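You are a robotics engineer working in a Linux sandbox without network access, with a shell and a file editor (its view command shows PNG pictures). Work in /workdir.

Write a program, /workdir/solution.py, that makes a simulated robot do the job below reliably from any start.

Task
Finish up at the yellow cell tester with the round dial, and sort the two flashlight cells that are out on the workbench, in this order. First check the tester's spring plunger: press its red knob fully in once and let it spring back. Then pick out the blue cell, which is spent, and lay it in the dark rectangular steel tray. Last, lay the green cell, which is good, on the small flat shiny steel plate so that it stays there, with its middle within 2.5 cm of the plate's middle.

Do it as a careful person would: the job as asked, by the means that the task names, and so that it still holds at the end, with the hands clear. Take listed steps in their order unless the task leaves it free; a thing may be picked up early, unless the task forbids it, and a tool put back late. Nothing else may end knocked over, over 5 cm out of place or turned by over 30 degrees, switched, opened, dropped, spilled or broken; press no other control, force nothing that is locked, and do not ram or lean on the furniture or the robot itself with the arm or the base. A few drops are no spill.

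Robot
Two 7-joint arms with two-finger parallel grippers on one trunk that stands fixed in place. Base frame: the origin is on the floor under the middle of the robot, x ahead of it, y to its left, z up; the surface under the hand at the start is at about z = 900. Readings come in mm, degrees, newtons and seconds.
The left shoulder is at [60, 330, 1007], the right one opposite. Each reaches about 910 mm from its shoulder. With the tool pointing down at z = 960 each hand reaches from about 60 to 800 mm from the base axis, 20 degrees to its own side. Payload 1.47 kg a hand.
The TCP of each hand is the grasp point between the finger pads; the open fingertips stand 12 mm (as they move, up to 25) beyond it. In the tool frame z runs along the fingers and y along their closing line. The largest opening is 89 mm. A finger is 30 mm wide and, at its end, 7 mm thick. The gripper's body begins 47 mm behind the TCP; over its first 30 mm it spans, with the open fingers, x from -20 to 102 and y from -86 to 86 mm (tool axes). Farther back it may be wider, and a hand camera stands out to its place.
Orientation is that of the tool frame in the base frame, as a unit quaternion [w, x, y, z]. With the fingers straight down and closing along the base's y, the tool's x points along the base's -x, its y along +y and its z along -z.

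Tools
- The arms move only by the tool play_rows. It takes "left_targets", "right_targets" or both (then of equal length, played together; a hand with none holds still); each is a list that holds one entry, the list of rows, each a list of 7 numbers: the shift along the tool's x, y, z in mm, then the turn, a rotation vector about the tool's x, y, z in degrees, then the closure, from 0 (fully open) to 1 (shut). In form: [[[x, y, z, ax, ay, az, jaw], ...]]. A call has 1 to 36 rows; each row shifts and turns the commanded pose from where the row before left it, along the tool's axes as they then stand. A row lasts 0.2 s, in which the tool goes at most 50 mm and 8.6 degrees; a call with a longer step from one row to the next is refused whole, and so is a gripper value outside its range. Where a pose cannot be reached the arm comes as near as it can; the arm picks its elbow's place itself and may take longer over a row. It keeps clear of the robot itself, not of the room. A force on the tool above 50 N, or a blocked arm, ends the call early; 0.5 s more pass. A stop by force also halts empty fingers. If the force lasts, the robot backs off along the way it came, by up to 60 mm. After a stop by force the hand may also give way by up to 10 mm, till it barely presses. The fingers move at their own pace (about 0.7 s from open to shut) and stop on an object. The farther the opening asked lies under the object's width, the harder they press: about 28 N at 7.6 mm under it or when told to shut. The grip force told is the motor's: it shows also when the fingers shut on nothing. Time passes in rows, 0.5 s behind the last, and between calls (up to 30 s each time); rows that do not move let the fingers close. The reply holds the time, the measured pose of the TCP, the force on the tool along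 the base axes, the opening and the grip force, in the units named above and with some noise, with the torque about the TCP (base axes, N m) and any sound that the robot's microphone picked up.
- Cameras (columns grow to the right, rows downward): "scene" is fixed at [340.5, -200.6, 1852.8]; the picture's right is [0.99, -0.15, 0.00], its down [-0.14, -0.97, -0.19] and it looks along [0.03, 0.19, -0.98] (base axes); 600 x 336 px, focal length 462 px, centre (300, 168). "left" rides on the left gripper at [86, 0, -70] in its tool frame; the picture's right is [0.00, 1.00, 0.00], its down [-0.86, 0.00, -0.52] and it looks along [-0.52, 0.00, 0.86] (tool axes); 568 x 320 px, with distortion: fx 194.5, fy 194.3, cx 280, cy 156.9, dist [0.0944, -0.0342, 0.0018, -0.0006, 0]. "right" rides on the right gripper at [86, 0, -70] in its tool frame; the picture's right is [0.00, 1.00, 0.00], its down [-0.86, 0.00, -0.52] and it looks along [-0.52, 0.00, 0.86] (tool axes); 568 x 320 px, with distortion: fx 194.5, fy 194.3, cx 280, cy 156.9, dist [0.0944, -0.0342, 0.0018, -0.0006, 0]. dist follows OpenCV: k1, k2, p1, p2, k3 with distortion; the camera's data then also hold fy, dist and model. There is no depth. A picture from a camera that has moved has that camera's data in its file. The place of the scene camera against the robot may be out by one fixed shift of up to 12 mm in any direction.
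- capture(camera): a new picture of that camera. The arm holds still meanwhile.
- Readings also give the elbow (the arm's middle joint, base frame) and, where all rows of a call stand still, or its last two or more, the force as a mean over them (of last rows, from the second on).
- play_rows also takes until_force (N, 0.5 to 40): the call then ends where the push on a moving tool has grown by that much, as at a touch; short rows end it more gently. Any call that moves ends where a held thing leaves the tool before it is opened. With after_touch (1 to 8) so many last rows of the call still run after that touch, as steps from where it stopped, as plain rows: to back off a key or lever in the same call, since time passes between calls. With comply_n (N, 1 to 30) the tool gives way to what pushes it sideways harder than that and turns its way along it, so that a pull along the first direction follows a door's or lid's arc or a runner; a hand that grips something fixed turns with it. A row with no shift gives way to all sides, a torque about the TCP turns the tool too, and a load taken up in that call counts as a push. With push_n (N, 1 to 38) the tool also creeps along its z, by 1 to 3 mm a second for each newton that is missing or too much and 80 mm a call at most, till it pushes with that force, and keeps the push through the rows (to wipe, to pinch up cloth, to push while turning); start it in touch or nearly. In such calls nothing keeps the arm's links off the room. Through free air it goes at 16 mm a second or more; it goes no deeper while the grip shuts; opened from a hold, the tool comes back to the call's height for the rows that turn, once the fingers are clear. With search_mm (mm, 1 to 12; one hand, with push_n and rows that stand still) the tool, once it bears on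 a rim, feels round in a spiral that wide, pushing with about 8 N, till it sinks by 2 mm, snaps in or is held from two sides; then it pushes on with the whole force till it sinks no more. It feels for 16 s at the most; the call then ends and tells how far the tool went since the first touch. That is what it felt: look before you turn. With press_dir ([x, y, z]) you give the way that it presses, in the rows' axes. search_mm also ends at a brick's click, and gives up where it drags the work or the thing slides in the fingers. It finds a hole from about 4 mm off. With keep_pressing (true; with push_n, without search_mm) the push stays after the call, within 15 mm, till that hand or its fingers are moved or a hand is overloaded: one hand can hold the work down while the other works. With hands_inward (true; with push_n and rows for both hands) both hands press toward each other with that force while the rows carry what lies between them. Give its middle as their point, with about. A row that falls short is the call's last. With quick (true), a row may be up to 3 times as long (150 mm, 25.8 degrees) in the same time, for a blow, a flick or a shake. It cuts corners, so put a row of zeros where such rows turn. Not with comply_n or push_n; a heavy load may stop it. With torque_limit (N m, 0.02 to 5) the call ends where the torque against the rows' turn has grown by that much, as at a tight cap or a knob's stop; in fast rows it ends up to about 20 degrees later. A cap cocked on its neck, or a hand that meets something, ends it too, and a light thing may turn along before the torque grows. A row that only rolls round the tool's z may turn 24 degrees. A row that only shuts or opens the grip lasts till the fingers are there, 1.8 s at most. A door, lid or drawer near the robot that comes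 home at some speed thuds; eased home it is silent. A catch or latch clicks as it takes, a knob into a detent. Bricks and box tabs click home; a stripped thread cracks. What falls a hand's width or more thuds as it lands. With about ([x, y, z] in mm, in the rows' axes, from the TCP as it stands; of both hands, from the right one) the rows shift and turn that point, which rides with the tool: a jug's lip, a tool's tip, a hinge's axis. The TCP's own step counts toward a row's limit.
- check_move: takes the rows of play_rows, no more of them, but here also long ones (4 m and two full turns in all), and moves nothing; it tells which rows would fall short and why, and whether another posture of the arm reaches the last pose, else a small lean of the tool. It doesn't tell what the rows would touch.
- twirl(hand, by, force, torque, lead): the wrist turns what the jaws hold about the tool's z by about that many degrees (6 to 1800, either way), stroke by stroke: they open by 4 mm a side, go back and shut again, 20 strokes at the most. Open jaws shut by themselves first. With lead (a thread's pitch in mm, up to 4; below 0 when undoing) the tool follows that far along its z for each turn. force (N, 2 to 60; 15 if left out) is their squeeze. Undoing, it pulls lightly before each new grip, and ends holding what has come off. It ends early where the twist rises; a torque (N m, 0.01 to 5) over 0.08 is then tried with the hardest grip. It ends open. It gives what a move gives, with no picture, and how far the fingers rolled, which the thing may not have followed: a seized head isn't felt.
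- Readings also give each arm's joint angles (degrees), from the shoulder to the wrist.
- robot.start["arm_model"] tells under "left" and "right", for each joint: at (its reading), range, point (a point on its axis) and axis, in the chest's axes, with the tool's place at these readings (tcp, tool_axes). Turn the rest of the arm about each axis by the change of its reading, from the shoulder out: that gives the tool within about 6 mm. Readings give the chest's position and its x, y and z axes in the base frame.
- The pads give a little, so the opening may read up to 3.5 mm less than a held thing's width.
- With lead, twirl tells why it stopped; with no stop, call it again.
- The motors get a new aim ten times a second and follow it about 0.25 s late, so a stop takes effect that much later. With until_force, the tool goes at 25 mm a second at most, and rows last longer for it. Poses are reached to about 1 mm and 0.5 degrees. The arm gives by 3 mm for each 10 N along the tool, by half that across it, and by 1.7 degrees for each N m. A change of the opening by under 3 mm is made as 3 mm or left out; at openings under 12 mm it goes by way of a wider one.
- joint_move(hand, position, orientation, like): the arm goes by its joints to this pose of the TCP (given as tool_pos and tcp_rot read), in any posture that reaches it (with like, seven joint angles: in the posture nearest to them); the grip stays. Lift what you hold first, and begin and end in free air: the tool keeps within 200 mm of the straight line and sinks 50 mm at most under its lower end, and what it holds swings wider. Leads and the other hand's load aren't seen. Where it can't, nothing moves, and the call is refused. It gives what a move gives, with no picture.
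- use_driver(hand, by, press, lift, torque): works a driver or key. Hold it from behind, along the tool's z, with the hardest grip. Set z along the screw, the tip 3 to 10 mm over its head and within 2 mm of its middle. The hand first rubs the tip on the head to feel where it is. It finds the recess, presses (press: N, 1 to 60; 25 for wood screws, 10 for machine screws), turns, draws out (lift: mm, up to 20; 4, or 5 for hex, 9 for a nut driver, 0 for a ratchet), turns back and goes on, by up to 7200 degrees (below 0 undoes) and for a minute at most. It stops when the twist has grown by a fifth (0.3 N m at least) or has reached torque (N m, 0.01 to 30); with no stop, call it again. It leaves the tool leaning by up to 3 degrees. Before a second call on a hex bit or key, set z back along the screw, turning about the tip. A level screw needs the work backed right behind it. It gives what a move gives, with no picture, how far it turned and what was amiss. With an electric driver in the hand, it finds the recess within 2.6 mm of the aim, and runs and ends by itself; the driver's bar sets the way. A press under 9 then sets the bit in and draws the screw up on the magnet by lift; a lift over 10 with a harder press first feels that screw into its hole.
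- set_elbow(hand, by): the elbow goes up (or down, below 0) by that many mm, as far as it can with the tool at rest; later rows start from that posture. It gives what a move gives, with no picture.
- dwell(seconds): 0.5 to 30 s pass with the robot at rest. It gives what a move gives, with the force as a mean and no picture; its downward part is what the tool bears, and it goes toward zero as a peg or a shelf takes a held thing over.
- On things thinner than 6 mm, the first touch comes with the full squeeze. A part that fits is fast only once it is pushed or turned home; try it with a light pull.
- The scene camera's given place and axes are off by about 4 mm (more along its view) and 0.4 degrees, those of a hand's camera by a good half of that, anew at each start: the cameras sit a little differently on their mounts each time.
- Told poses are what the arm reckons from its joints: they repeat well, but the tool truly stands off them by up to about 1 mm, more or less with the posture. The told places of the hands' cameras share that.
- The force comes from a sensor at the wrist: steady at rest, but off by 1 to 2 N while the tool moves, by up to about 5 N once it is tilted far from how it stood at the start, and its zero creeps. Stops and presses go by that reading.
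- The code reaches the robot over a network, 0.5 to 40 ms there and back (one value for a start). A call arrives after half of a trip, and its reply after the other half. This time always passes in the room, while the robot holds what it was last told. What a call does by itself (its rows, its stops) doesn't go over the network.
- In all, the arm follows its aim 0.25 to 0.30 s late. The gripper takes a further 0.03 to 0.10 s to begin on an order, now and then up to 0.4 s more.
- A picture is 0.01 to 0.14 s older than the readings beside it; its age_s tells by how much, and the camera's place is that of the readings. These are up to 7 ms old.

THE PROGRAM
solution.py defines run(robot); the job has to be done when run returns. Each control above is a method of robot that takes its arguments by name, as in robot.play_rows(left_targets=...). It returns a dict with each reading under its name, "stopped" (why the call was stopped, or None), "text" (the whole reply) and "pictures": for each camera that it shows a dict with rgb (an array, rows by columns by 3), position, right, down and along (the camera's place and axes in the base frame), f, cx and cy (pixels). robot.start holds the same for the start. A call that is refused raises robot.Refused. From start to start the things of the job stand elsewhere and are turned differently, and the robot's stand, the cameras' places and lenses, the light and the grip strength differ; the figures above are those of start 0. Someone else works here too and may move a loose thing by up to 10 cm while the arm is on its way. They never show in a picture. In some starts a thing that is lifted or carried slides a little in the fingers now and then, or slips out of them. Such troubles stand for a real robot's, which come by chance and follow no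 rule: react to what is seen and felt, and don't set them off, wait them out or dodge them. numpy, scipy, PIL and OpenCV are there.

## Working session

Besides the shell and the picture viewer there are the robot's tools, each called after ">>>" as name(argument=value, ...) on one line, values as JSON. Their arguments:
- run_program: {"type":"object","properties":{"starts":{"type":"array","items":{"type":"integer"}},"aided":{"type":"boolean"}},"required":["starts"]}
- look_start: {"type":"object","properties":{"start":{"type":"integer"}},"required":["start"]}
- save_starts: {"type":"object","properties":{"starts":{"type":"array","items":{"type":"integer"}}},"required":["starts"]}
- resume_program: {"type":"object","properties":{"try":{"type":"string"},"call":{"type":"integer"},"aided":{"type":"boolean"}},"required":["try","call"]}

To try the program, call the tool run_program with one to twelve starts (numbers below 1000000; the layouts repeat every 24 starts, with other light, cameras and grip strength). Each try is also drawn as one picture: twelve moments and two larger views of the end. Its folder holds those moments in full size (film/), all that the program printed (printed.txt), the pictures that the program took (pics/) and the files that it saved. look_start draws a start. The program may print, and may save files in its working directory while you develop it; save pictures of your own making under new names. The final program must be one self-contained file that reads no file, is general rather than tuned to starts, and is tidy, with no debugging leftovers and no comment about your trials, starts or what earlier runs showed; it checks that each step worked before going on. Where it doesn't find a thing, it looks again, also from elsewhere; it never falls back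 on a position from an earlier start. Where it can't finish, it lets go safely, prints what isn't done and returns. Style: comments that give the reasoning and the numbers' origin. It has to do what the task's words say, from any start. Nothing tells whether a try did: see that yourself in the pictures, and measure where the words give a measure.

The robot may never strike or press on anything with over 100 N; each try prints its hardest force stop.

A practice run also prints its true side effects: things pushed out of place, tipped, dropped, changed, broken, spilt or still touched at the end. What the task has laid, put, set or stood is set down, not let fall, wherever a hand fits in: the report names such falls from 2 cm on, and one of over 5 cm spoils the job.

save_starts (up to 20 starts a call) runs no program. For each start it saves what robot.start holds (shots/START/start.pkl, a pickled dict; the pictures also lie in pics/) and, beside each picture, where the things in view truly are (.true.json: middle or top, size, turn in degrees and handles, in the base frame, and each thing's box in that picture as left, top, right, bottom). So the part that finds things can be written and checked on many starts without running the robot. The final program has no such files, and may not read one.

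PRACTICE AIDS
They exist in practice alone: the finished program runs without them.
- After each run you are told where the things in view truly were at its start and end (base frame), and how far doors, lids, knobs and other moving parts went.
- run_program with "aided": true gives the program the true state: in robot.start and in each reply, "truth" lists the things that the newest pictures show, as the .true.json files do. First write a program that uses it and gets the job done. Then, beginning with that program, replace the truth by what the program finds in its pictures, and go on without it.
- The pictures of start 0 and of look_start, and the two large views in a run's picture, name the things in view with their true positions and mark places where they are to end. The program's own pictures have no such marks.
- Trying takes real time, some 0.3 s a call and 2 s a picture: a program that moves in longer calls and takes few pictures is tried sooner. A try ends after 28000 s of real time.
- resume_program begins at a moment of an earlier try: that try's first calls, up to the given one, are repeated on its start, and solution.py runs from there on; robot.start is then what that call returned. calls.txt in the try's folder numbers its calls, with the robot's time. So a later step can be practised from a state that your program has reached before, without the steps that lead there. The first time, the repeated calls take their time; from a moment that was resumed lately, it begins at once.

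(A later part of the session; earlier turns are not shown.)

```bash
cd /workdir && cat p1_head.py p2_see.py
```

```text
"""Press the cell tester's plunger, lay the blue cell in the tray and the green cell on the plate.

Things are found by fitting their known shapes to the colours in the pictures. Every hand pose
is chosen for its room against a box model of what was seen, every approach stops at a light
touch, and every step is checked by sight or feel before the next one begins.

Lengths are in mm, angles in degrees, forces in N. A thing's pose is [x, y, z, yaw, tilt].
"""
import itertools
from collections import namedtuple
from functools import lru_cache

import cv2
import numpy as np
from scipy.optimize import minimize
from scipy.spatial.transform import Rotation

# --------------------------------------------------------------------------------------------
# The things. Their sizes are measured: by triangulation in hand pictures, and by touch.
# --------------------------------------------------------------------------------------------

TESTER, TRAY, PLATE, BLUE, GREEN = "tester", "tray", "plate", "blue cell", "green cell"
CELLS = (BLUE, GREEN)
THINGS = (TESTER, TRAY, PLATE, BLUE, GREEN)  # supports first: a cell's height follows from them

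BENCH = 900.0  # the bench top, from the robot's description
UP = np.array([0.0, 0.0, 1.0])
CELL_RADIUS, CELL_LENGTH = 12.0, 50.0
LABEL_LENGTH = 47.0  # the coloured sleeve leaves a bare metal rim at each end

# Boxes stand on the bench: (x from, x to, y from, y to, height) in the thing's own frame.
# The tester's origin lies under the plunger's line; y is the way the plunger goes in, and x
# points to the dial.
TESTER_BASE = (-39, 81, -75, 75, 5)
TESTER_HOUSING = (37, 74, -60, 60, 82)
TESTER_CRADLE = (-19, 19, -31, 29, 16)
TESTER_PLUNGER = (-10, 10, -85, -31, 30)
KNOB_FACE, KNOB_THICKNESS, KNOB_RADIUS, KNOB_HEIGHT = -85.0, 10.0, 10.0, 20.0
STROKE = 12.0
TRAY_FLOOR = (-100, 100, -70, 70, 3)
TRAY_RIM = 30
PLATE_SLAB = (-60, 60, -30, 30, 12)
BOXES = {
    TESTER: [TESTER_BASE, TESTER_HOUSING, TESTER_CRADLE, TESTER_PLUNGER,
             (-15, 15, -55, -45, 32),  # the plunger's post
             (-12, 12, 28, 34, 33),  # the anvil that faces it
             (11, 37, -29, 29, 50), (19, 37, -29, 29, 78),  # the dial, which leans back
             (-35, -23, -70, -58, 9), (-35, -23, 58, 70, 9)],  # bolt heads
    TRAY: [TRAY_FLOOR, (-100, 100, -70, -67, TRAY_RIM), (-100, 100, 67, 70, TRAY_RIM),
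           (-100, -97, -70, 70, TRAY_RIM), (97, 100, -70, 70, TRAY_RIM)],
    PLATE: [PLATE_SLAB],
}
# What a cell can lie level on, highest first.
FLOORS = ((TESTER, TESTER_CRADLE), (PLATE, PLATE_SLAB), (TESTER, TESTER_BASE), (TRAY, TRAY_FLOOR))

# --------------------------------------------------------------------------------------------
# The robot, from its description; the finger's steps are measured by touch.
# --------------------------------------------------------------------------------------------

FULL_OPENING = 89.0
FINGER_HALF_WIDTH = 15.0
FINGER_BACK = 13.0  # a finger's thickness behind its thin tip
CAMERA_MOUNT = np.array([86.0, 0.0, -70.0])
SHOULDER = np.array([60.0, 330.0, 1007.0])  # the left one
TRAVEL_HEIGHT = BENCH + 135  # of the TCP: tips and a held cell then clear the tester by 25 mm


def fingertips(opening):
    """How far the tips stand beyond the TCP: 12 mm open and 25 at most, on 55 mm links."""
    return np.sqrt(55.0 ** 2 - (opening / 2 - 9.0) ** 2) - 30.0


def finger_boxes(opening):
    """Both fingers with their links, as (low corner, high corner) in the tool frame."""
    pad, tip = opening / 2, fingertips(opening)
    # Half width, span outward from the pad, span back from the tip.
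    steps = ((FINGER_HALF_WIDTH, (0, 6.5), (0, 38)), (9, (0, FINGER_BACK), (6.5, 38)),
             (11, (0, 19), (32, 50)), (13, (-4, 32), (46, 62)), (15, (-14, 42), (56, 80)))
    return [((-half, min(side * (pad + y) for y in out), tip - back[1]),
             (half, max(side * (pad + y) for y in out), tip - back[0]))
            for side in (-1, 1) for half, out, back in steps]


# --------------------------------------------------------------------------------------------
# Geometry
# --------------------------------------------------------------------------------------------

def heading(yaw, tilt=0.0):
    yaw, tilt = np.radians([yaw, tilt])
    return np.array([np.cos(yaw) * np.cos(tilt), np.sin(yaw) * np.cos(tilt), np.sin(tilt)])


def level_axes(yaw):
    """Rows: the x, y and z axes of a level frame with this yaw."""
    return np.array([heading(yaw), heading(yaw + 90), UP])


def to_base(pose, points):
    """Points of a thing that stands on the bench, from its own frame into the base frame."""
    return np.asarray(points, float) @ level_axes(pose[3]) + [pose[0], pose[1], BENCH]


def to_own(pose, points):
    return (np.asarray(points, float) - [pose[0], pose[1], BENCH]) @ level_axes(pose[3]).T


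def corners(box, heights):
    return np.array(list(itertools.product(box[0:2], box[2:4], heights)), float)


def circle(centre, axis, radius):
    across = np.cross(axis, UP if abs(axis[2]) < 0.9 else heading(0))
    across /= np.linalg.norm(across)
    angles = np.linspace(0, 2 * np.pi, 16, endpoint=False)[:, None]
    return centre + radius * (np.cos(angles) * across + np.sin(angles) * np.cross(axis, across))


def outside_by(box, points):
    """Level distance of points (in the box's frame) from its footprint; negative inside."""
    dx = np.maximum(box[0] - points[..., 0], points[..., 0] - box[1])
    dy = np.maximum(box[2] - points[..., 1], points[..., 1] - box[3])
    return np.hypot(np.maximum(dx, 0), np.maximum(dy, 0)) + np.minimum(np.maximum(dx, dy), 0)


def apart(a, b):
    return float(np.hypot(a[0] - b[0], a[1] - b[1]))


def half_height(tilt):
    """From a cell's middle down to its lowest point."""
    slope = heading(0, tilt)
    return CELL_LENGTH / 2 * abs(slope[2]) + CELL_RADIUS * abs(slope[0])


def in_reach(point):
    """Whether a leaning hand could get there. What lies farther off is not part of the job."""
    return point[0] > 150 and apart((point[0], abs(point[1])), SHOULDER) < 790


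def wrap(angle, period=360.0):
    return (angle + period / 2) % period - period / 2


def tool_matrix(yaw, lean):
    """Columns: the tool's axes. At 0, 0 the fingers point down and close along the base's y,
    with the camera on the robot's side; a lean swings the tips forward, away from the camera."""
    return np.column_stack([-heading(yaw, lean), heading(yaw + 90), heading(yaw, lean - 90)])


def from_quaternion(q):
    return Rotation.from_quat([q[1], q[2], q[3], q[0]]).as_matrix()


# --------------------------------------------------------------------------------------------
# Seeing
# --------------------------------------------------------------------------------------------

# Pictures are thrown onto the plane of the bench, as a map with 1 mm cells that covers all that
# the arms can reach. A shape is thrown onto it from the same eye, like a shadow.
MAP_ORIGIN = np.array([100.0, -700.0])
MAP_SHAPE = (900, 1400)
COLOUR_OF = {TESTER: "yellow", TRAY: "steel", PLATE: "bright steel", BLUE: "blue", GREEN: "green"}
STEELS = ("steel", "bright steel")

# A patch is what shows of one colour: the union of convex bodies, less a convex hole.
Patch = namedtuple("Patch", "colour bodies hole")
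# match: 1 where the outline has the colour just inside and none just outside; seen: the share of
# the outline that is in view.
Rating = namedtuple("Rating", "match seen")
# A thing is found anew by a good match, well seen; less is enough to confirm that it is still there.
GOOD_MATCH, WELL_SEEN = 0.7, 0.7
FAIR_MATCH, PARTLY_SEEN = 0.55, 0.25


def colour_evidence(rgb):
    """Per pixel and colour, from -1 (certainly not) over 0 (unknown) to 1 (certainly)."""
    image = cv2.GaussianBlur(rgb.astype(np.float32), (0, 0), 0.6) + 4  # the 4 calms dark grain
    light = image[..., 1]
    red, blue = np.log(image[..., 0] / light), np.log(image[..., 2] / light)
    # The wood serves as the grey card: without a colour cast it lies at (0.165, -0.28).
    wood = (red - blue > 0.28) & (red > 0.05) & (red < 0.35) & (blue > -0.45) & (light > 60)
    if wood.mean() > 0.05:
        red, blue = red - np.median(red[wood]) + 0.165, blue - np.median(blue[wood]) - 0.28
    light = light / np.median(light[wood] if wood.any() else light)
    # Then steel is at (0, 0), yellow (0.14, -0.58), red (0.73, -0.11), green (-0.24, -0.48) and
    # the cell's blue (-0.4, 0.17). Each limit lies about half way to the nearest other colour.
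    # Planks and shade change the wood's saturation but not its hue, so yellow is told by hue;
    # so is the cell's blue from the purer blue of rags and handles.
    steel = (0.16 - np.hypot(red, blue)) / 0.08
    limits = {
        "steel": [steel],
        "bright steel": [steel, (light - 0.5) / 0.15],
        "yellow": [(-0.86 * red - 0.51 * blue - 0.07) / 0.04, red / 0.05, (-blue - 0.25) / 0.1],
        "red": [(red - 0.42) / 0.12, (blue + 0.45) / 0.1],
        "green": [(-red - 0.04) / 0.08, (-blue - 0.18) / 0.1],
        "blue": [(-red - 0.13) / 0.08, (blue + 0.1) / 0.08, (0.03 - 0.7 * red - blue) / 0.06],
    }
    evidence = {c: np.float32(np.clip(np.minimum.reduce(v), -1, 1)) for c, v in limits.items()}
    # A cell hides what it lies on, which says nothing against tray or plate.
    cells = cv2.dilate(np.maximum(evidence["green"], evidence["blue"]), np.ones((3, 3))) > 0
    for colour in STEELS:
        evidence[colour][cells] = 0
    return evidence


def patches(name, pose, eye):
    """What a thing at this pose shows to an eye."""
    if name in CELLS:
        axis = heading(pose[3], pose[4])
        ends = [pose[:3] + side * LABEL_LENGTH / 2 * axis for side in (-1, 1)]
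        rims = [circle(end, axis, CELL_RADIUS) for end in ends]
        ahead = (eye - pose[:3]) @ axis
        cap = rims[int(ahead > 0)] if abs(ahead) > LABEL_LENGTH / 2 + 1 else None
        return [Patch(COLOUR_OF[name], [np.vstack(rims)], cap)]
    if name == TESTER:
        bodies = [to_base(pose, corners(box, (0, box[4]))) for box in (TESTER_BASE, TESTER_HOUSING)]
        return [Patch("yellow", bodies, None), knob_patch(pose, 0.0)]
    # The outer sides of tray and plate mirror the wood, so only their tops count as steel.
    box, top = (TRAY_FLOOR, TRAY_RIM) if name == TRAY else (PLATE_SLAB, PLATE_SLAB[4])
    return [Patch(COLOUR_OF[name], [to_base(pose, corners(box, (top,)))], None)]


def knob_patch(tester, pressed):
    rims = [circle(np.array([0, KNOB_FACE + pressed + y, KNOB_HEIGHT]), heading(90), KNOB_RADIUS)
            for y in (0, KNOB_THICKNESS)]
    return Patch("red", [to_base(tester, np.vstack(rims))], None)


class View:
    """One picture, as maps of colour evidence on the plane of the bench."""

    def __init__(self, picture, fingers=()):
        """fingers: convex bodies in the base frame that hide a part of a hand's picture."""
        self.picture, self.close = picture, len(fingers) > 0
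        self.eye = np.asarray(picture["position"], float)
        height, width = picture["rgb"].shape[:2]
        x, y = np.indices(MAP_SHAPE, np.float32) + MAP_ORIGIN.astype(np.float32)[:, None, None]
        self.u, self.v, ahead = self.pixel(x, y, np.float32(BENCH))
        self.u[~ahead] = -10
        self.free = np.zeros((height, width), np.uint8)
        self.free[2:-2, 2:-2] = 1
        for body in fingers:
            u, v, _ = self.pixel(*body.T, widest=None)
            cv2.fillConvexPoly(self.free, cv2.convexHull(np.int32(np.column_stack([u, v]))), 0)
        if self.close:
            self.free[int(0.9 * height):] = 0  # the gripper's body
            self.free = cv2.erode(self.free, np.ones((9, 9), np.uint8))  # 2 mm of mounting error
        self.evidence = colour_evidence(picture["rgb"])
        self.maps = {}

    def pixel(self, x, y, z, widest=1.5):
        """Pixel of points, and whether they are where the lens model holds (56 degrees off axis)."""
        p = self.picture
        offset = [c - np.float32(e) for c, e in zip((x, y, z), self.eye)]
        a, b, depth = (sum(np.float32(k) * o for k, o in zip(p[axis], offset))
                       for axis in ("right", "down", "along"))
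        a, b = a / np.maximum(depth, 1), b / np.maximum(depth, 1)
        r2 = a * a + b * b
        ahead = (depth > 1) & (r2 < (widest or np.inf) ** 2)
        r2 = np.minimum(r2, 2.25)
        k1, k2, p1, p2, k3 = np.float32(p.get("dist", np.zeros(5)))
        gain = 1 + r2 * (k1 + r2 * (k2 + r2 * k3))
        a, b = (a * gain + 2 * p1 * a * b + p2 * (r2 + 2 * a * a),
                b * gain + 2 * p2 * a * b + p1 * (r2 + 2 * b * b))
        return (np.float32(p["f"] * a + p["cx"]), np.float32(p.get("fy", p["f"]) * b + p["cy"]), ahead)

    def map(self, colour):
        """Evidence on the bench plane; 0 where nothing can be told."""
        if colour not in self.maps:
            value = self.evidence[colour]
            # The fingers are black: they pass for steel, but never for a colour.
            hidden = 0 if colour in STEELS else np.maximum(value, 0)
            value = np.where(self.free > 0, value, hidden)
            self.maps[colour] = cv2.remap(value, self.u, self.v, cv2.INTER_LINEAR)
        return self.maps[colour]

    def error(self, pose, seen):
        """How far off a place seen here may be: the camera's mounting, and 0.4 degrees of aim."""
        distance = np.linalg.norm(pose[:3] - self.eye)
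        return ((1.5 if self.close else 14.0) + 0.008 * distance) / max(seen, 0.1) ** 2

    def magnification(self, z):
        return (self.eye[2] - BENCH) / np.maximum(self.eye[2] - z, 15.0)

    def shadow(self, points):
        scale = self.magnification(points[:, 2:])
        return self.eye[:2] + (points[:, :2] - self.eye[:2]) * scale - MAP_ORIGIN

    def along_ray(self, point, z):
        """The point at height z that the eye sees in the same direction."""
        return self.eye + (point - self.eye) * (self.eye[2] - z) / (self.eye[2] - point[2])

    def depth_inside(self, patch, border):
        """A window of the map around a patch, and how deep inside it each cell of the window is."""
        bodies = [self.shadow(body) for body in patch.bodies]
        everything = np.vstack(bodies)
        low = np.clip(everything.min(0) - border, 0, MAP_SHAPE).astype(int)
        high = np.clip(everything.max(0) + border + 1, 0, MAP_SHAPE).astype(int)
        x = np.arange(low[0], high[0], dtype=np.float32)[:, None]
        y = np.arange(low[1], high[1], dtype=np.float32)[None, :]

        def inside(points):
            hull = cv2.convexHull(np.float32(points))[:, 0]
            depth = np.full((x.size, y.size), 1e3, np.float32)
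            for start, step in zip(hull, np.roll(hull, -1, 0) - hull):
                step = step / max(np.hypot(*step), 1e-6)
                np.minimum(depth, step[0] * (y - start[1]) - step[1] * (x - start[0]), out=depth)
            return depth

        depth = np.maximum.reduce([inside(body) for body in bodies])
        if patch.hole is not None:
            depth = np.minimum(depth, -inside(self.shadow(patch.hole)))
        return (slice(low[0], high[0]), slice(low[1], high[1])), depth

    def support(self, shown):
        """The evidence that the patches cover, in mm^2: greatest where they fit."""
        total = 0.0
        for patch in shown:
            window, depth = self.depth_inside(patch, 2)
            total += float((np.clip(depth + 0.5, 0, 1) * self.map(patch.colour)[window]).sum())
        return total

    def rate(self, patch):
        """Compare a band inside the outline with one outside, leaving out the blurred edge."""
        band = 14 if patch.colour in (*STEELS, "yellow") else 8
        window, depth = self.depth_inside(patch, band)
        evidence = self.map(patch.colour)[window]
        seen, coloured = evidence != 0, evidence > 0
        inner, outer = (depth > 1.5) & (depth < band), (depth < -2) & (depth > -band)
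        shares = [coloured[b].sum() / max(seen[b].sum(), 1) for b in (inner, outer)]
        return Rating(shares[0] - shares[1], seen[inner].sum() / max(inner.sum(), 1))

    def rate_thing(self, name, pose):
        ratings = [self.rate(patch) for patch in patches(name, pose, self.eye)]
        return Rating(np.mean([r.match for r in ratings]), min(r.seen for r in ratings))

    def peaks(self, colour, size, z, count):
        """Poses where a level rectangle of this size and colour stands out from its surround."""
        cell = 2 if size[0] < 100 else 4
        small = cv2.resize(self.map(colour), None, fx=1 / cell, fy=1 / cell, interpolation=cv2.INTER_AREA)
        half, border = np.array(size) / 2 * self.magnification(z), 0.4 * size[1]
        n = int((np.hypot(*half) + 1.5 * border) / cell) + 1
        grid = np.dstack(np.mgrid[-n:n + 1, -n:n + 1] * cell)
        yaws, scores = np.arange(0, 180, 30 if cell == 2 else 10), []
        for yaw in yaws:
            out = outside_by((-half[0], half[0], -half[1], half[1]), grid @ level_axes(yaw)[:2, :2].T)
            inner, outer = out < 0, (out >= 0) & (out < border)
            kernel = np.float32(inner / inner.sum() - outer / outer.sum())
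            scores.append(cv2.filter2D(small, -1, kernel, borderType=cv2.BORDER_CONSTANT))
        best, turn = np.max(scores, 0), np.argmax(scores, 0)
        for _ in range(count):
            i, j = np.unravel_index(best.argmax(), best.shape)
            if best[i, j] < 0.4:  # of 2 for a perfect match
                return
            on_bench = np.append((np.array([i, j]) + 0.5) * cell - 0.5 + MAP_ORIGIN, BENCH)
            yield np.array([*self.along_ray(on_bench, z), yaws[turn[i, j]], 0.0])
            cv2.circle(best, (int(j), int(i)), int(half[0] / cell) + 4, 0, -1)

    def guesses(self, name):
        """Rough poses of what might be the thing, anywhere in the view."""
        if name in CELLS:
            yield from self.peaks(COLOUR_OF[name], (CELL_LENGTH, 2 * CELL_RADIUS), BENCH + CELL_RADIUS, 3)
        elif name == TRAY:
            yield from self.peaks(COLOUR_OF[name], (200, 140), BENCH + TRAY_RIM, 2)
        elif name == PLATE:
            yield from self.peaks(COLOUR_OF[name], (120, 60), BENCH + PLATE_SLAB[4], 3)
        else:
            # Swing the tester round each red spot until its yellow body is covered best.
            for knob in self.peaks("red", (20, 16), BENCH + KNOB_HEIGHT, 4):
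                arm = KNOB_FACE + KNOB_THICKNESS / 2
                poses = [np.array([*(knob[:2] - arm * heading(yaw + 90)[:2]), BENCH, yaw, 0.0])
                         for yaw in range(0, 360, 15)]
                pose = max(poses, key=lambda p: self.support(patches(name, p, self.eye)))
                if self.support(patches(name, pose, self.eye)) > 0:
                    yield pose


def fit(views, name, pose, free=(0, 1, 3)):
    """Vary the free entries of the pose until the thing's shape fits the views best."""
    free, steps = list(free), np.array([4.0, 4.0, 4.0, 6.0, 10.0])[list(free)]

    def varied(change):
        new = np.array(pose, float)
        new[free] += change * steps
        return new

    def cost(change):
        # The small second term keeps what the views leave open where it was.
        covered = sum(view.support(patches(name, varied(change), view.eye)) for view in views)
        return -covered + 2.0 * np.abs(change).sum()

    change = np.zeros(len(free))
    for size in (1.0, -0.4):  # a second simplex, since the first may collapse early
        simplex = change + size * np.vstack([np.zeros(len(free)), np.eye(len(free))])
        change = minimize(cost, change, method="Nelder-Mead",
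                          options={"initial_simplex": simplex, "xatol": 0.03, "fatol": 5.0}).x
    return varied(change)
```

```bash
cd /workdir && cat p3_world.py p4_hand.py
```

```text
class World:
    """Where the things were last seen, and how much room they leave."""

    def __init__(self):
        self.poses = {}
        self.errors = {}

    def __contains__(self, name):
        return name in self.poses

    def __getitem__(self, name):
        if name not in self.poses:
            raise Trouble(f"the {name} is no longer where it was seen")
        return self.poses[name]

    def put(self, name, pose, error):
        self.poses[name], self.errors[name] = np.array(pose, float), error

    def forget(self, name):
        self.poses.pop(name, None)

    def floor_under(self, point):
        for name, box in FLOORS:
            if name in self and outside_by(box, to_own(self[name], point)) < 0:
                return BENCH + box[4]
        return BENCH

    def fit_lying(self, view, name, guess):
        """Fit a cell that lies level. One view gives only a ray: take the first floor it meets."""
        pose = fit([view], name, [*guess[:4], 0.0])
        for floor in [BENCH + box[4] for _, box in FLOORS] + [BENCH]:
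            centre = view.along_ray(pose[:3], floor + CELL_RADIUS)
            if self.floor_under(centre) >= floor:
                break
        if abs(centre[2] - pose[2]) > 0.5:
            pose = fit([view], name, [*centre, pose[3], 0.0])
        return pose

    def fit_thing(self, view, name, guess):
        """The best pose near the guess, with its rating."""
        pose = self.fit_lying(view, name, guess) if name in CELLS else fit([view], name, guess)
        rating = view.rate_thing(name, pose)
        if name in CELLS and view.close and 0.3 < rating.match < 0.8 and rating.seen > WELL_SEEN:
            # A cell that has dropped may lean on an edge or stand on its end.
            for tilt in (-25, 25, 90):
                z = max(pose[2], self.floor_under(pose[:3]) + half_height(tilt))
                other = fit([view], name, [*view.along_ray(pose[:3], z), pose[3], tilt], range(5))
                other_rating = view.rate_thing(name, other)
                height = other[2] - half_height(other[4]) - BENCH
                if other_rating.match > rating.match + 0.1 and -8 < height < 35:
                    pose, rating = other, other_rating
        return pose, rating

    def observe(self, view, names):
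        """Bring the things up to date from a view; returns those that it shows."""
        return {name for name in names if self.observe_one(view, name)}

    def observe_one(self, view, name):
        known, absent = self.poses.get(name), False
        if known is not None:
            before = view.rate_thing(name, known)
            if before.seen > PARTLY_SEEN:
                pose, rating = self.fit_thing(view, name, known)
                error = view.error(pose, rating.seen)
                near = apart(pose, known) < self.errors[name] + view.error(pose, 1.0) + 2
                if near and rating.match > FAIR_MATCH and rating.seen > PARTLY_SEEN:
                    if error < self.errors[name] + 1:
                        self.put(name, pose, error)
                    return True
                absent = before.match < FAIR_MATCH
            if name == TESTER and self.errors[name] < 10:
                return False  # it is bolted down, so a close sight of it stays true
        found = [self.fit_thing(view, name, guess) for guess in view.guesses(name) if in_reach(guess)]
        found = [(pose, r) for pose, r in found if r.match > GOOD_MATCH and r.seen > WELL_SEEN]
        if known is not None and not absent:
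            # It may well still be there, out of view: do not take something far off for it.
            found = [(pose, r) for pose, r in found if apart(pose, known) < 150]
        if found:
            pose, rating = max(found, key=lambda f: f[1].match + 0.3 * f[1].seen)
            self.put(name, pose, view.error(pose, rating.seen))
        elif absent:
            self.forget(name)
        return bool(found)

    def obstacles(self, without=()):
        """(pose, box) of everything known, but for the given things and boxes."""
        for name, pose in self.poses.items():
            if name in without:
                continue
            if name in CELLS:
                half = half_height(90 - abs(pose[4]))
                top = pose[2] + half_height(pose[4]) - BENCH
                yield pose, (-half, half, -CELL_RADIUS, CELL_RADIUS, top)
            else:
                yield from ((pose, box) for box in BOXES[name] if box not in without)

    def room(self, points, without=(), headroom=1.5):
        """Least level distance from the points to a box that they do not clear by the headroom."""
        least = 100.0
        for pose, box in self.obstacles(without):
            low = points[points[:, 2] < BENCH + box[4] + headroom]
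            if len(low):
                least = min(least, outside_by(box, to_own(pose, low)).min())
        return float(least)


# --------------------------------------------------------------------------------------------
# Moving
# --------------------------------------------------------------------------------------------

class Trouble(Exception):
    """An attempt has failed in a way that another attempt may mend."""


class Stance(namedtuple("Stance", "position yaw lean")):
    """A pose of a hand's TCP (see tool_matrix)."""

    @property
    def axes(self):
        return tool_matrix(self.yaw, self.lean)

    def place(self, points):
        """Points from the tool frame into the base frame."""
        return np.asarray(points) @ self.axes.T + self.position

    def shifted(self, by):
        return self._replace(position=self.position + by)

    def drawn_back(self, by):
        return self.shifted(-by * self.axes[:, 2])

    def at_height(self, z):
        return self.shifted((z - self.position[2]) * UP)

    def clear_of_bench(self):
        """Drawn back till all of the hand is above the tester, the tallest thing at hand."""
        return self.drawn_back(max(0.0, TRAVEL_HEIGHT - self.position[2]) / -self.axes[2, 2])


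def stance_with_tips_at(tips, yaw, lean, opening):
    return Stance(np.asarray(tips, float), yaw, lean).drawn_back(fingertips(opening))


def corner_dip(lean):
    """How far a leaning finger's corner hangs below the middle of its tip."""
    return FINGER_HALF_WIDTH * abs(np.sin(np.radians(lean)))


@lru_cache(maxsize=None)
def gripper_points(opening):
    """Points all through fingers, body and camera, in the tool frame."""
    half = opening / 2 + 42
    # Body and camera begin 47 mm behind the TCP; they are given 5 mm to spare.
    bulk = [((-25, -half, -77), (25, half, -42)), ((25, -30, -77), (105, 30, -42))]
    boxes = [(low, high, 5 if high[2] > 0 else 12) for low, high in finger_boxes(opening) + bulk]
    return np.vstack([list(itertools.product(*(np.linspace(a, b, int(np.ceil((b - a) / gap)) + 1)
                                               for a, b in zip(low, high))))
                      for low, high, gap in boxes])


class Hand:
    """One arm with its gripper and camera."""

    def __init__(self, robot, side):
        self.robot, self.side = robot, side
        self.sign = 1 if side == "left" else -1
        self.shoulder = SHOULDER * [1, self.sign, 1]
        self.rest = Stance(np.array([330.0, 360.0 * self.sign, 1180.0]), 25.0 * self.sign, 0.0)
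        self.load = None
        self.read(robot.start)
        self.closure = float(np.clip(1 - self.opening / FULL_OPENING, 0, 1))

    def read(self, reply):
        self.axes = from_quaternion(reply[f"{self.side}_tcp_rot"])
        yaw = np.degrees(np.arctan2(-self.axes[0, 1], self.axes[1, 1]))
        lean = np.degrees(np.arctan2(-self.axes[2, 0], -self.axes[2, 2]))
        self.stance = Stance(np.array(reply[f"{self.side}_tool_pos"], float), yaw, lean)
        self.opening = reply[f"{self.side}_gripper_width"]
        self.force = np.array(reply[f"{self.side}_force"], float)
        self.last_joint = reply[f"{self.side}_joint angles"][6]

    def bearing(self, point):
        return np.degrees(np.arctan2(point[1] - self.shoulder[1], point[0] - self.shoulder[0]))

    def wrist_turn(self, stance):
        """The last joint's angle plus 180, with the elbow up: by the arm's model the joint is at
        its stop where the tool faces straight away from the shoulder."""
        return self.sign * (stance.yaw - self.bearing(stance.position)) % 360

    def stretch(self, stance):
        """Distance from shoulder to wrist, which is 247 mm behind the TCP and 76 mm inward."""
        along = stance.axes[:, 2]
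        flange = stance.position - 247 * along - self.shoulder
        outward = flange - (flange @ along) * along
        return np.linalg.norm(flange - 76 * outward / np.linalg.norm(outward))

    def reaches(self, stance):
        """The stretch ends at 649 mm, and the last joint 5 degrees short of a wrist turn of 0."""
        return 8 < self.wrist_turn(stance) < 352 and 170 < self.stretch(stance) < 628

    def strain(self, stance):
        """A cost, on the scale of mm of room, for coming near those limits."""
        turn = self.wrist_turn(stance)
        return 0.1 * max(0, 20 - min(turn, 360 - turn)) + 0.05 * max(0, self.stretch(stance) - 590)

    def yaw_change(self, goal):
        """The turn to the goal's yaw, the way round that the last joint allows."""
        felt = self.last_joint + 180
        now = felt + wrap(self.wrist_turn(self.stance) - felt)
        then = self.wrist_turn(goal)
        if abs(wrap(then - now)) < 20 and min(then, 360 - then) < 8:
            then = now + wrap(then - now)
        bearing_change = self.bearing(goal.position) - self.bearing(self.stance.position)
        return self.sign * (then - now) + bearing_change

    def path(self, goal, step):
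        """Stances along the straight way to the goal, one for each row."""
        start = self.stance
        shift, turn, tip = goal.position - start.position, self.yaw_change(goal), goal.lean - start.lean
        rows = int(max(np.linalg.norm(shift) / step, np.hypot(turn, tip) / 7.5)) + 1
        return [Stance(start.position + k * shift, start.yaw + k * turn, start.lean + k * tip)
                for k in np.arange(1, rows + 1) / rows]

    def play(self, steps, **options):
        """Play rows of shift and turn, then let the arm settle. Returns why it stopped, or None."""
        rows = [[*map(float, step), self.closure] for step in [*steps, np.zeros(6)]]
        for first in range(0, len(rows), 36):
            try:
                reply = self.robot.play_rows(**{f"{self.side}_targets": [rows[first:first + 36]]}, **options)
            except self.robot.Refused as refusal:
                raise Trouble(f"a move was refused: {refusal}") from refusal
            self.read(reply)
            if self.load and self.opening < self.load.width - 8:
                name, self.load = self.load.name, None
                raise Trouble(f"the {name} slipped out of the fingers")
            if reply["stopped"]:
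                return reply["stopped"]
        return None

    def follow(self, goal, step, **options):
        position, axes, steps = self.stance.position, self.axes, []
        for stance in self.path(goal, step):
            turn = Rotation.from_matrix(axes.T @ stance.axes).as_rotvec(degrees=True)
            steps.append([*((stance.position - position) @ axes), *turn])
            position, axes = stance.position, stance.axes
        return self.play(steps, **options)

    def is_at(self, goal, within):
        return (np.linalg.norm(self.stance.position - goal.position) < within
                and np.hypot(wrap(self.stance.yaw - goal.yaw), self.stance.lean - goal.lean) < within)

    def move(self, goal, step=40.0):
        """Go straight through free air. A second go takes up what the first fell short."""
        for _ in range(2):
            stopped = self.follow(goal, step)
            if self.is_at(goal, 3.0):
                return
            if stopped:
                break
        raise Trouble(f"the {self.side} hand did not get where it was sent")

    def feel_to(self, goal, force=4.0):
        """Go slowly to the goal or to a touch; True at a touch. The force reads up to 2 N off
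        while the tool moves, so 4 N is the lightest touch that can be trusted."""
        return bool(self.follow(goal, 3.0, until_force=force))

    def push(self, by, step=3.0):
        """Shift the commanded pose, which under load is ahead of the measured one."""
        rows = int(np.linalg.norm(by) / step - 1e-6) + 1
        return self.play([[*(by @ self.axes / rows), 0, 0, 0]] * rows + [np.zeros(6)])

    def set_opening(self, opening):
        self.closure = float(np.clip(1 - opening / FULL_OPENING, 0, 1))

    def grip(self, opening):
        """Move the fingers alone. They take up to 0.5 s to begin and 0.7 s for their way."""
        self.set_opening(opening)
        self.play([np.zeros(6)] * 3)

    def rise(self):
        if self.stance.position[2] < TRAVEL_HEIGHT - 5:
            self.move(self.stance.clear_of_bench(), 20.0)

    def travel(self, goal, opening=None):
        """Up, over everything, and down to the goal."""
        self.rise()
        if opening is not None:
            self.set_opening(opening)
        above = goal.clear_of_bench()
        if not self.is_at(above, 3.0) or opening is not None:
            self.move(above, 20.0 if self.load else 45.0)
        if not self.is_at(goal, 3.0):
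            self.move(goal, 20.0)

    def travel_near(self, goal):
        """Straight to a goal that is only a correction away; else by way of the travel height."""
        if self.is_at(goal, 30.0) and abs(self.yaw_change(goal)) < 30:
            self.move(goal, 10.0)
        else:
            self.travel(goal)

    def viewpoint(self, point, height):
        """The stance from which the camera, at this height, has the point in the middle of the
        field that the fingers leave free: 20 degrees ahead of the tool's axis."""
        yaw = self.bearing(point) + 25 * self.sign
        for lean in (0, 10, 20, 30):
            eye = np.array([point[0], point[1], BENCH + height])
            eye -= height * np.tan(np.radians(20 + lean)) * heading(yaw)
            stance = Stance(eye - tool_matrix(yaw, lean) @ CAMERA_MOUNT, yaw, lean)
            if self.stretch(stance) < 600:
                break
        return stance

    def view(self):
        picture = self.robot.capture(camera=self.side)["pictures"][self.side]
        return self.view_of(picture)

    def view_of(self, picture):
        return View(picture, [self.stance.place(list(itertools.product(*zip(low, high))))
                              for low, high in finger_boxes(self.opening)])


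class Load(namedtuple("Load", "name centre axis width")):
    """A held cell: its middle and axis in the tool frame, and the opening that it leaves."""

    @classmethod
    def of(cls, name, pose, stance, width):
        return cls(name, (pose[:3] - stance.position) @ stance.axes,
                   heading(pose[3], pose[4]) @ stance.axes, width)

    def pose(self, stance):
        x, y, z = stance.axes @ self.axis
        angles = np.degrees([np.arctan2(y, x), np.arctan2(z, np.hypot(x, y))])
        return np.array([*stance.place(self.centre), *angles])

    def points(self, opening):
        """Points of the cell and of the gripper at this opening, in the tool frame."""
        rings = [circle(self.centre + k * CELL_LENGTH * self.axis, self.axis, CELL_RADIUS)
                 for k in np.linspace(-0.5, 0.5, 7)]
        return np.vstack([*rings, gripper_points(round(opening))])
```

```bash
cd /workdir && cat p5_plan.py dev_tail.py build.sh
```

```text
# --------------------------------------------------------------------------------------------
# Planning
# --------------------------------------------------------------------------------------------

LEANS = (0, 10, 20)  # a lean lengthens the reach; at 20 the camera is nearly down at the TCP's height
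HOVER = 45.0  # this far short of a stance, the fingertips are above all but the tester's dial
KNOB_GAP = 6.0  # between finger and knob on the way down: three times the camera's error
RELEASE = 14.0  # the fingers open by this much to let go
TURN_COST = 0.012  # of a degree of wrist turn, in mm of room

Grasp = namedtuple("Grasp", "stance opening width room")


def plan_press(world, hand):
    """Where the shut fingers stand before they push the knob with a finger's back: (stance, room).
    Pushing sideways from above needs the least room in front of the knob."""
    tester, options = world[TESTER], []
    inward = heading(tester[3] + 90)
    # The lowest corner passes over the base's bolts (9 mm), or over the plate if that lies there.
    for flip, lean, lowest, aside in itertools.product((0, 180), LEANS, (11, 14.5), (0, -6, 6)):
        yaw, height = tester[3] + flip, lowest + corner_dip(lean)
        tips = to_base(tester, [aside, KNOB_FACE - FINGER_BACK - KNOB_GAP, height])
        tips += (KNOB_HEIGHT + 4 - height) * np.tan(np.radians(lean)) * heading(yaw)
        stance = stance_with_tips_at(tips, yaw, lean, 0)
        if hand.reaches(stance) and hand.reaches(stance.clear_of_bench()):
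            points = stance.place(gripper_points(0))
            room = min(world.room(points + travel * inward, [TESTER_PLUNGER])
                       for travel in (0, KNOB_GAP + STROKE))
            cost = hand.strain(stance) + TURN_COST * abs(hand.yaw_change(stance))
            cost += 0.1 * abs(aside) + 0.1 * height
            options.append((min(room, 7) - cost, stance, room))
    if not options:
        raise Trouble(f"the {hand.side} hand cannot reach the knob")
    return max(options, key=lambda option: option[0])[1:]


def plan_tray_shift(world, hand):
    """The shortest slide of the tray that frees the knob and brings it no nearer to anything.
    Up to 40 mm keeps it well inside the 5 cm that a thing may be out of place."""
    tray = world[TRAY]
    sides = np.linspace(-1, 1, 41)
    outline = np.array([(100 * x, 70 * y, 0) for x in sides for y in sides if max(abs(x), abs(y)) == 1])
    outline = to_base(tray, outline)
    leeway = min(world.room(outline, [TRAY]), 5) - 1
    trial = World()
    trial.poses = dict(world.poses)
    for distance, turn in itertools.product(range(10, 41, 5), (0, -30, 30, -60, 60, -90, 90)):
        shift = distance * heading(world[TESTER][3] - 90 + turn)
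        trial.poses[TRAY] = tray + [*shift, 0, 0]
        if world.room(outline + shift, [TRAY]) > leeway and plan_press(trial, hand)[1] > 5:
            return shift
    raise Trouble("the tray is in the way of the knob and has no room to be slid")


def plan_tray_pinch(world, hand, shift, opening):
    """A stance with the fingers astride a wall of the tray, their tips 14 mm below its rim."""
    tray, options = world[TRAY], []
    walls = [((along, side * 68.5), 0) for side in (-1, 1) for along in (0, -50, 50)]
    walls += [((side * 98.5, along), 90) for side in (-1, 1) for along in (0, -25, 25)]
    for ((x, y), wall), flip, lean in itertools.product(walls, (0, 180), LEANS):
        tips = to_base(tray, [x, y, TRAY_RIM - 14])
        stance = stance_with_tips_at(tips, tray[3] + wall + flip, lean, opening)
        ends = (stance, stance.shifted(shift))
        if all(hand.reaches(end) and hand.reaches(end.clear_of_bench()) for end in ends):
            room = min(world.room(end.place(gripper_points(opening)), [TRAY]) for end in ends)
            cost = hand.strain(stance) + TURN_COST * abs(hand.yaw_change(stance)) + 0.05 * lean
            if room > 4:
                options.append((min(room, 15) - cost - 0.02 * min(abs(x), abs(y)), stance))
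    if not options:
        raise Trouble("no wall of the tray can be pinched")
    return max(options, key=lambda option: option[0])[1]


def plan_grasp(world, hand, name, destination):
    """The grasp of a cell that leaves the most room, for a hand that can take it on from there.

    A grip on the flat ends is best: it holds the whole end face, and on letting go the fingers
    move along the cell's axis, so they cannot set it rolling. A grip on the sides is the other way.
    """
    cell, options = world[name], []
    # (turn of the tool against the cell, width gripped, openings, shifts forward, shifts sideways)
    grips = [(turn, 2 * CELL_RADIUS, (38, 46), (0, -7, 7, -14, 14, -19, 19), (0, -1.5, 1.5, -3.5, 3.5))
             for turn in (0, 180)]
    if abs(cell[4]) < 8:
        grips += [(turn, CELL_LENGTH, (62, 70), (0, -4, 4, -8, 8), (0,)) for turn in (90, 270)]
    standing = abs(cell[4]) > 60
    for (turn, width, openings, forwards, asides), lean in itertools.product(grips, (-10, *LEANS)):
        yaw = cell[3] + turn
        there = [Stance(np.array([*destination[:2], BENCH + 75]), yaw + more, lean) for more in range(0, 360, 30)]
        if not any(map(hand.reaches, there)):
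            continue
        # The tips end 2 mm short of the cell's underside, so that it can be set down on itself.
        deepest = CELL_RADIUS - 2 - corner_dip(lean)
        along = heading(yaw) if standing or width == CELL_LENGTH else heading(yaw, cell[4] * (1 - turn / 90))
        for opening, forward, aside, higher in itertools.product(openings, forwards, asides, (0, 3.5)):
            if deepest - higher < 3 or (standing and abs(forward) > 7):
                continue
            tips = cell[:3] + forward * along + aside * heading(yaw + 90) - (deepest - higher) * UP
            stance = stance_with_tips_at(tips, yaw, lean, width)
            if tips[2] - corner_dip(lean) < BENCH + 1:
                continue
            if not (hand.reaches(stance) and hand.reaches(stance.clear_of_bench())):
                continue
            # Open fingers are shorter than shut ones: judge the room at their final depth.
            points = stance_with_tips_at(tips, yaw, lean, opening).place(gripper_points(opening))
            room = min(world.room(points, [name], 0.8), (opening - width) / 2 - abs(aside))
            cost = hand.strain(stance) + TURN_COST * abs(hand.yaw_change(stance))
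            cost += 0.012 * forward ** 2 + 0.5 * higher + 0.03 * abs(lean) + 0.1 * abs(aside)
            cost += 0.0 if width == CELL_LENGTH else 1.5
            if standing:
                cost += 0.3 * lean  # held from behind, it can be leaned far enough to lie down
            if room > 1:
                options.append((min(room, 5) + 0.2 * min(room, 9) - cost, Grasp(stance, opening, width, room)))
    if not options:
        raise Trouble(f"the {hand.side} hand finds no room to grip the {name}")
    return max(options, key=lambda option: option[0])[1]


def plan_release(world, hand, spots, floor_box=None):
    """The stance at which the held cell comes to rest on one of the spots; the first is best."""
    load, now = hand.load, hand.stance
    # Lean the hand so that a cell gripped on its sides is level.
    axis = now.axes @ load.axis
    ahead = axis @ heading(now.yaw)
    slope = wrap(np.degrees(np.arctan2(axis[2], ahead)), 180) if load.width < 40 else 0.0
    if abs(slope) > 60:
        slope = -abs(slope)
    lean = now.lean if abs(slope) < 5 else float(np.clip(now.lean - slope, -15, 25))
    shut, opened, options = load.points(load.width), load.points(load.width + RELEASE), []
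    for spot, turn in itertools.product(spots, range(-180, 180, 15)):
        stance = Stance(np.zeros(3), now.yaw + turn, lean)
        offset = stance.place(load.centre)
        offset[2] = stance.place(shut)[:, 2].min()
        stance = stance.shifted(spot - offset)
        if hand.reaches(stance) and hand.reaches(stance.clear_of_bench()):
            room = world.room(stance.place(opened), [load.name, floor_box])
            cost = hand.strain(stance) + 2 * TURN_COST * abs(hand.yaw_change(stance))
            if room > 2:
                options.append((0.4 * min(room, 20) - cost - 0.05 * apart(spot, spots[0]), stance))
    if not options:
        raise Trouble(f"the {hand.side} hand finds no room to lay the {load.name} down")
    return max(options, key=lambda option: option[0])[1]


def carrying_height(world, hand, goal):
    """The lowest height of the TCP for a clear way to the goal: a cell that slips then hardly
    falls or rolls. 46 mm passes over the tray's rim and small parts with a finger's breadth."""
    points = hand.load.points(hand.load.width)
    path = [stance.at_height(0).place(points) for stance in [hand.stance, *hand.path(goal, 10.0)]]
    z = BENCH + 46 - min(place[:, 2].min() for place in path)
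    while z < TRAVEL_HEIGHT + 10:
        rooms = [world.room(place + z * UP, [hand.load.name], 10) for place in path]
        if min(rooms) > max(0, min(8, rooms[0] - 1, rooms[-1] - 1)):
            break
        z += 10
    return z




# ---- DEV ----
import pickle as _pk, traceback as _tb, time as _tm
_run = run
_LOG = []
def _truths(things):
    T={t['name']:t for t in things}; o={}
    if 'cell tester plunger' in T:
        t=T['cell tester plunger']; h=t['handles'][0]; o[TESTER]=np.array([h[0],h[1]+85-t['now'],900,0,0]); o['now']=t['now']
    for n,k,dy in [(TRAY,'steel parts dish',90),(PLATE,'steel plate',0),(BLUE,'loose blue cell',0),(GREEN,'loose green cell',0)]:
        if k in T: o[n]=np.array([*T[k]['centre'],T[k]['yaw']+dy,T[k]['tilt']])
    return o
class _Spy:
    def __init__(s,r): s.r=r; s.start=r.start; s.Refused=r.Refused; s.n=0; s.T=_truths(r.start.get('truth',[])); s.t=0
    def __getattr__(s,k):
        f=getattr(s.r,k)
        def g(**kw):
            rep=f(**kw); s.n+=1
            s.T.update(_truths(rep.get('truth',[])))
            s.t=rep.get('time_s',s.t)
            if k=='play_rows':
                side='left' if 'left_targets' in kw else 'right'
                extra=[x for x in rep['text'].split('\n') if any(w in x for w in('stopped','reach','sound','heard','clear','short'))]
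                print(f"#{s.n} t={s.t} {side[0]} {len(kw[side+'_targets'][0])}r {'feel' if 'until_force' in kw else ''} {rep[side+'_tool_pos']} F{rep[side+'_force']} w{rep[side+'_gripper_width']} J{[int(a) for a in rep[side+'_joint angles']]} {[e[:110] for e in extra] or ''}")
            else: print(f"#{s.n} {k} {kw}")
            return rep
        return g
def run(robot):
    np.set_printoptions(precision=1,suppress=True,linewidth=200)
    spy=_Spy(robot)
    o1=World.observe_one
    def observe_one(self,view,name):
        r=o1(self,view,name)
        if name in self.poses:
            p=self.poses[name]; rt=view.rate_thing(name,p); e=''
            if name in spy.T:
                e=p-spy.T[name]; e[3]=wrap(e[3],180); e[2]*=name in CELLS
            if r or rt.seen>0.25: print(f"   see {name} {r} {p} m{rt.match:.2f} s{rt.seen:.2f} e{self.errors[name]:.1f} ERR {e}")
        else: print(f"   see {name} UNKNOWN")
        return r
    World.observe_one=observe_one
    v0=Hand.view_of
    def view_of(self,picture):
        _LOG.append(dict(n=spy.n,pic=picture,stance=tuple(self.stance),opening=self.opening,T=dict(spy.T),load=self.load and tuple(self.load)))
        return v0(self,picture)
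    Hand.view_of=view_of
    def loud(name):
        f=globals()[name]
        def g(*a,**k):
            t=_tm.process_time(); r=f(*a,**k); 
            if not(name=='plan_press' and not a[0].errors): print(f"   {name} -> {r} ({_tm.process_time()-t:.1f}s)")
            return r
        globals()[name]=g
    for n in ['plan_press','plan_tray_shift','plan_tray_pinch','plan_grasp','plan_release','carrying_height']: loud(n)
    k0=Job.knob_travel
    def kt(self,hand):
        r=k0(self,hand); print('   knob',r,'true',spy.T.get('now')); return r
    Job.knob_travel=kt
    c0=Job.check_load
    def cl(self,hand,view):
        b=hand.load.pose(hand.stance); c0(self,hand,view); p=hand.load.pose(hand.stance); rt=view.rate_thing(hand.load.name,p)
        print('   load',p,'change',p-b,f'm{rt.match:.2f} s{rt.seen:.2f}','true',spy.T.get(hand.load.name))
    Job.check_load=cl
    try: _run(spy)
    except Exception: _tb.print_exc(); print('CRASH',_tb.format_exc())
    finally: _pk.dump(_LOG,open('log.pkl','wb'))
#!/bin/bash
cd /workdir; cat p1_head.py p2_see.py p3_world.py p4_hand.py p5_plan.py p6_job.py > clean.py
if [ "$1" = final ]; then cp clean.py solution.py; else cat clean.py dev_tail.py > solution.py; fi
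python3 -m py_compile solution.py && wc -l solution.py
```

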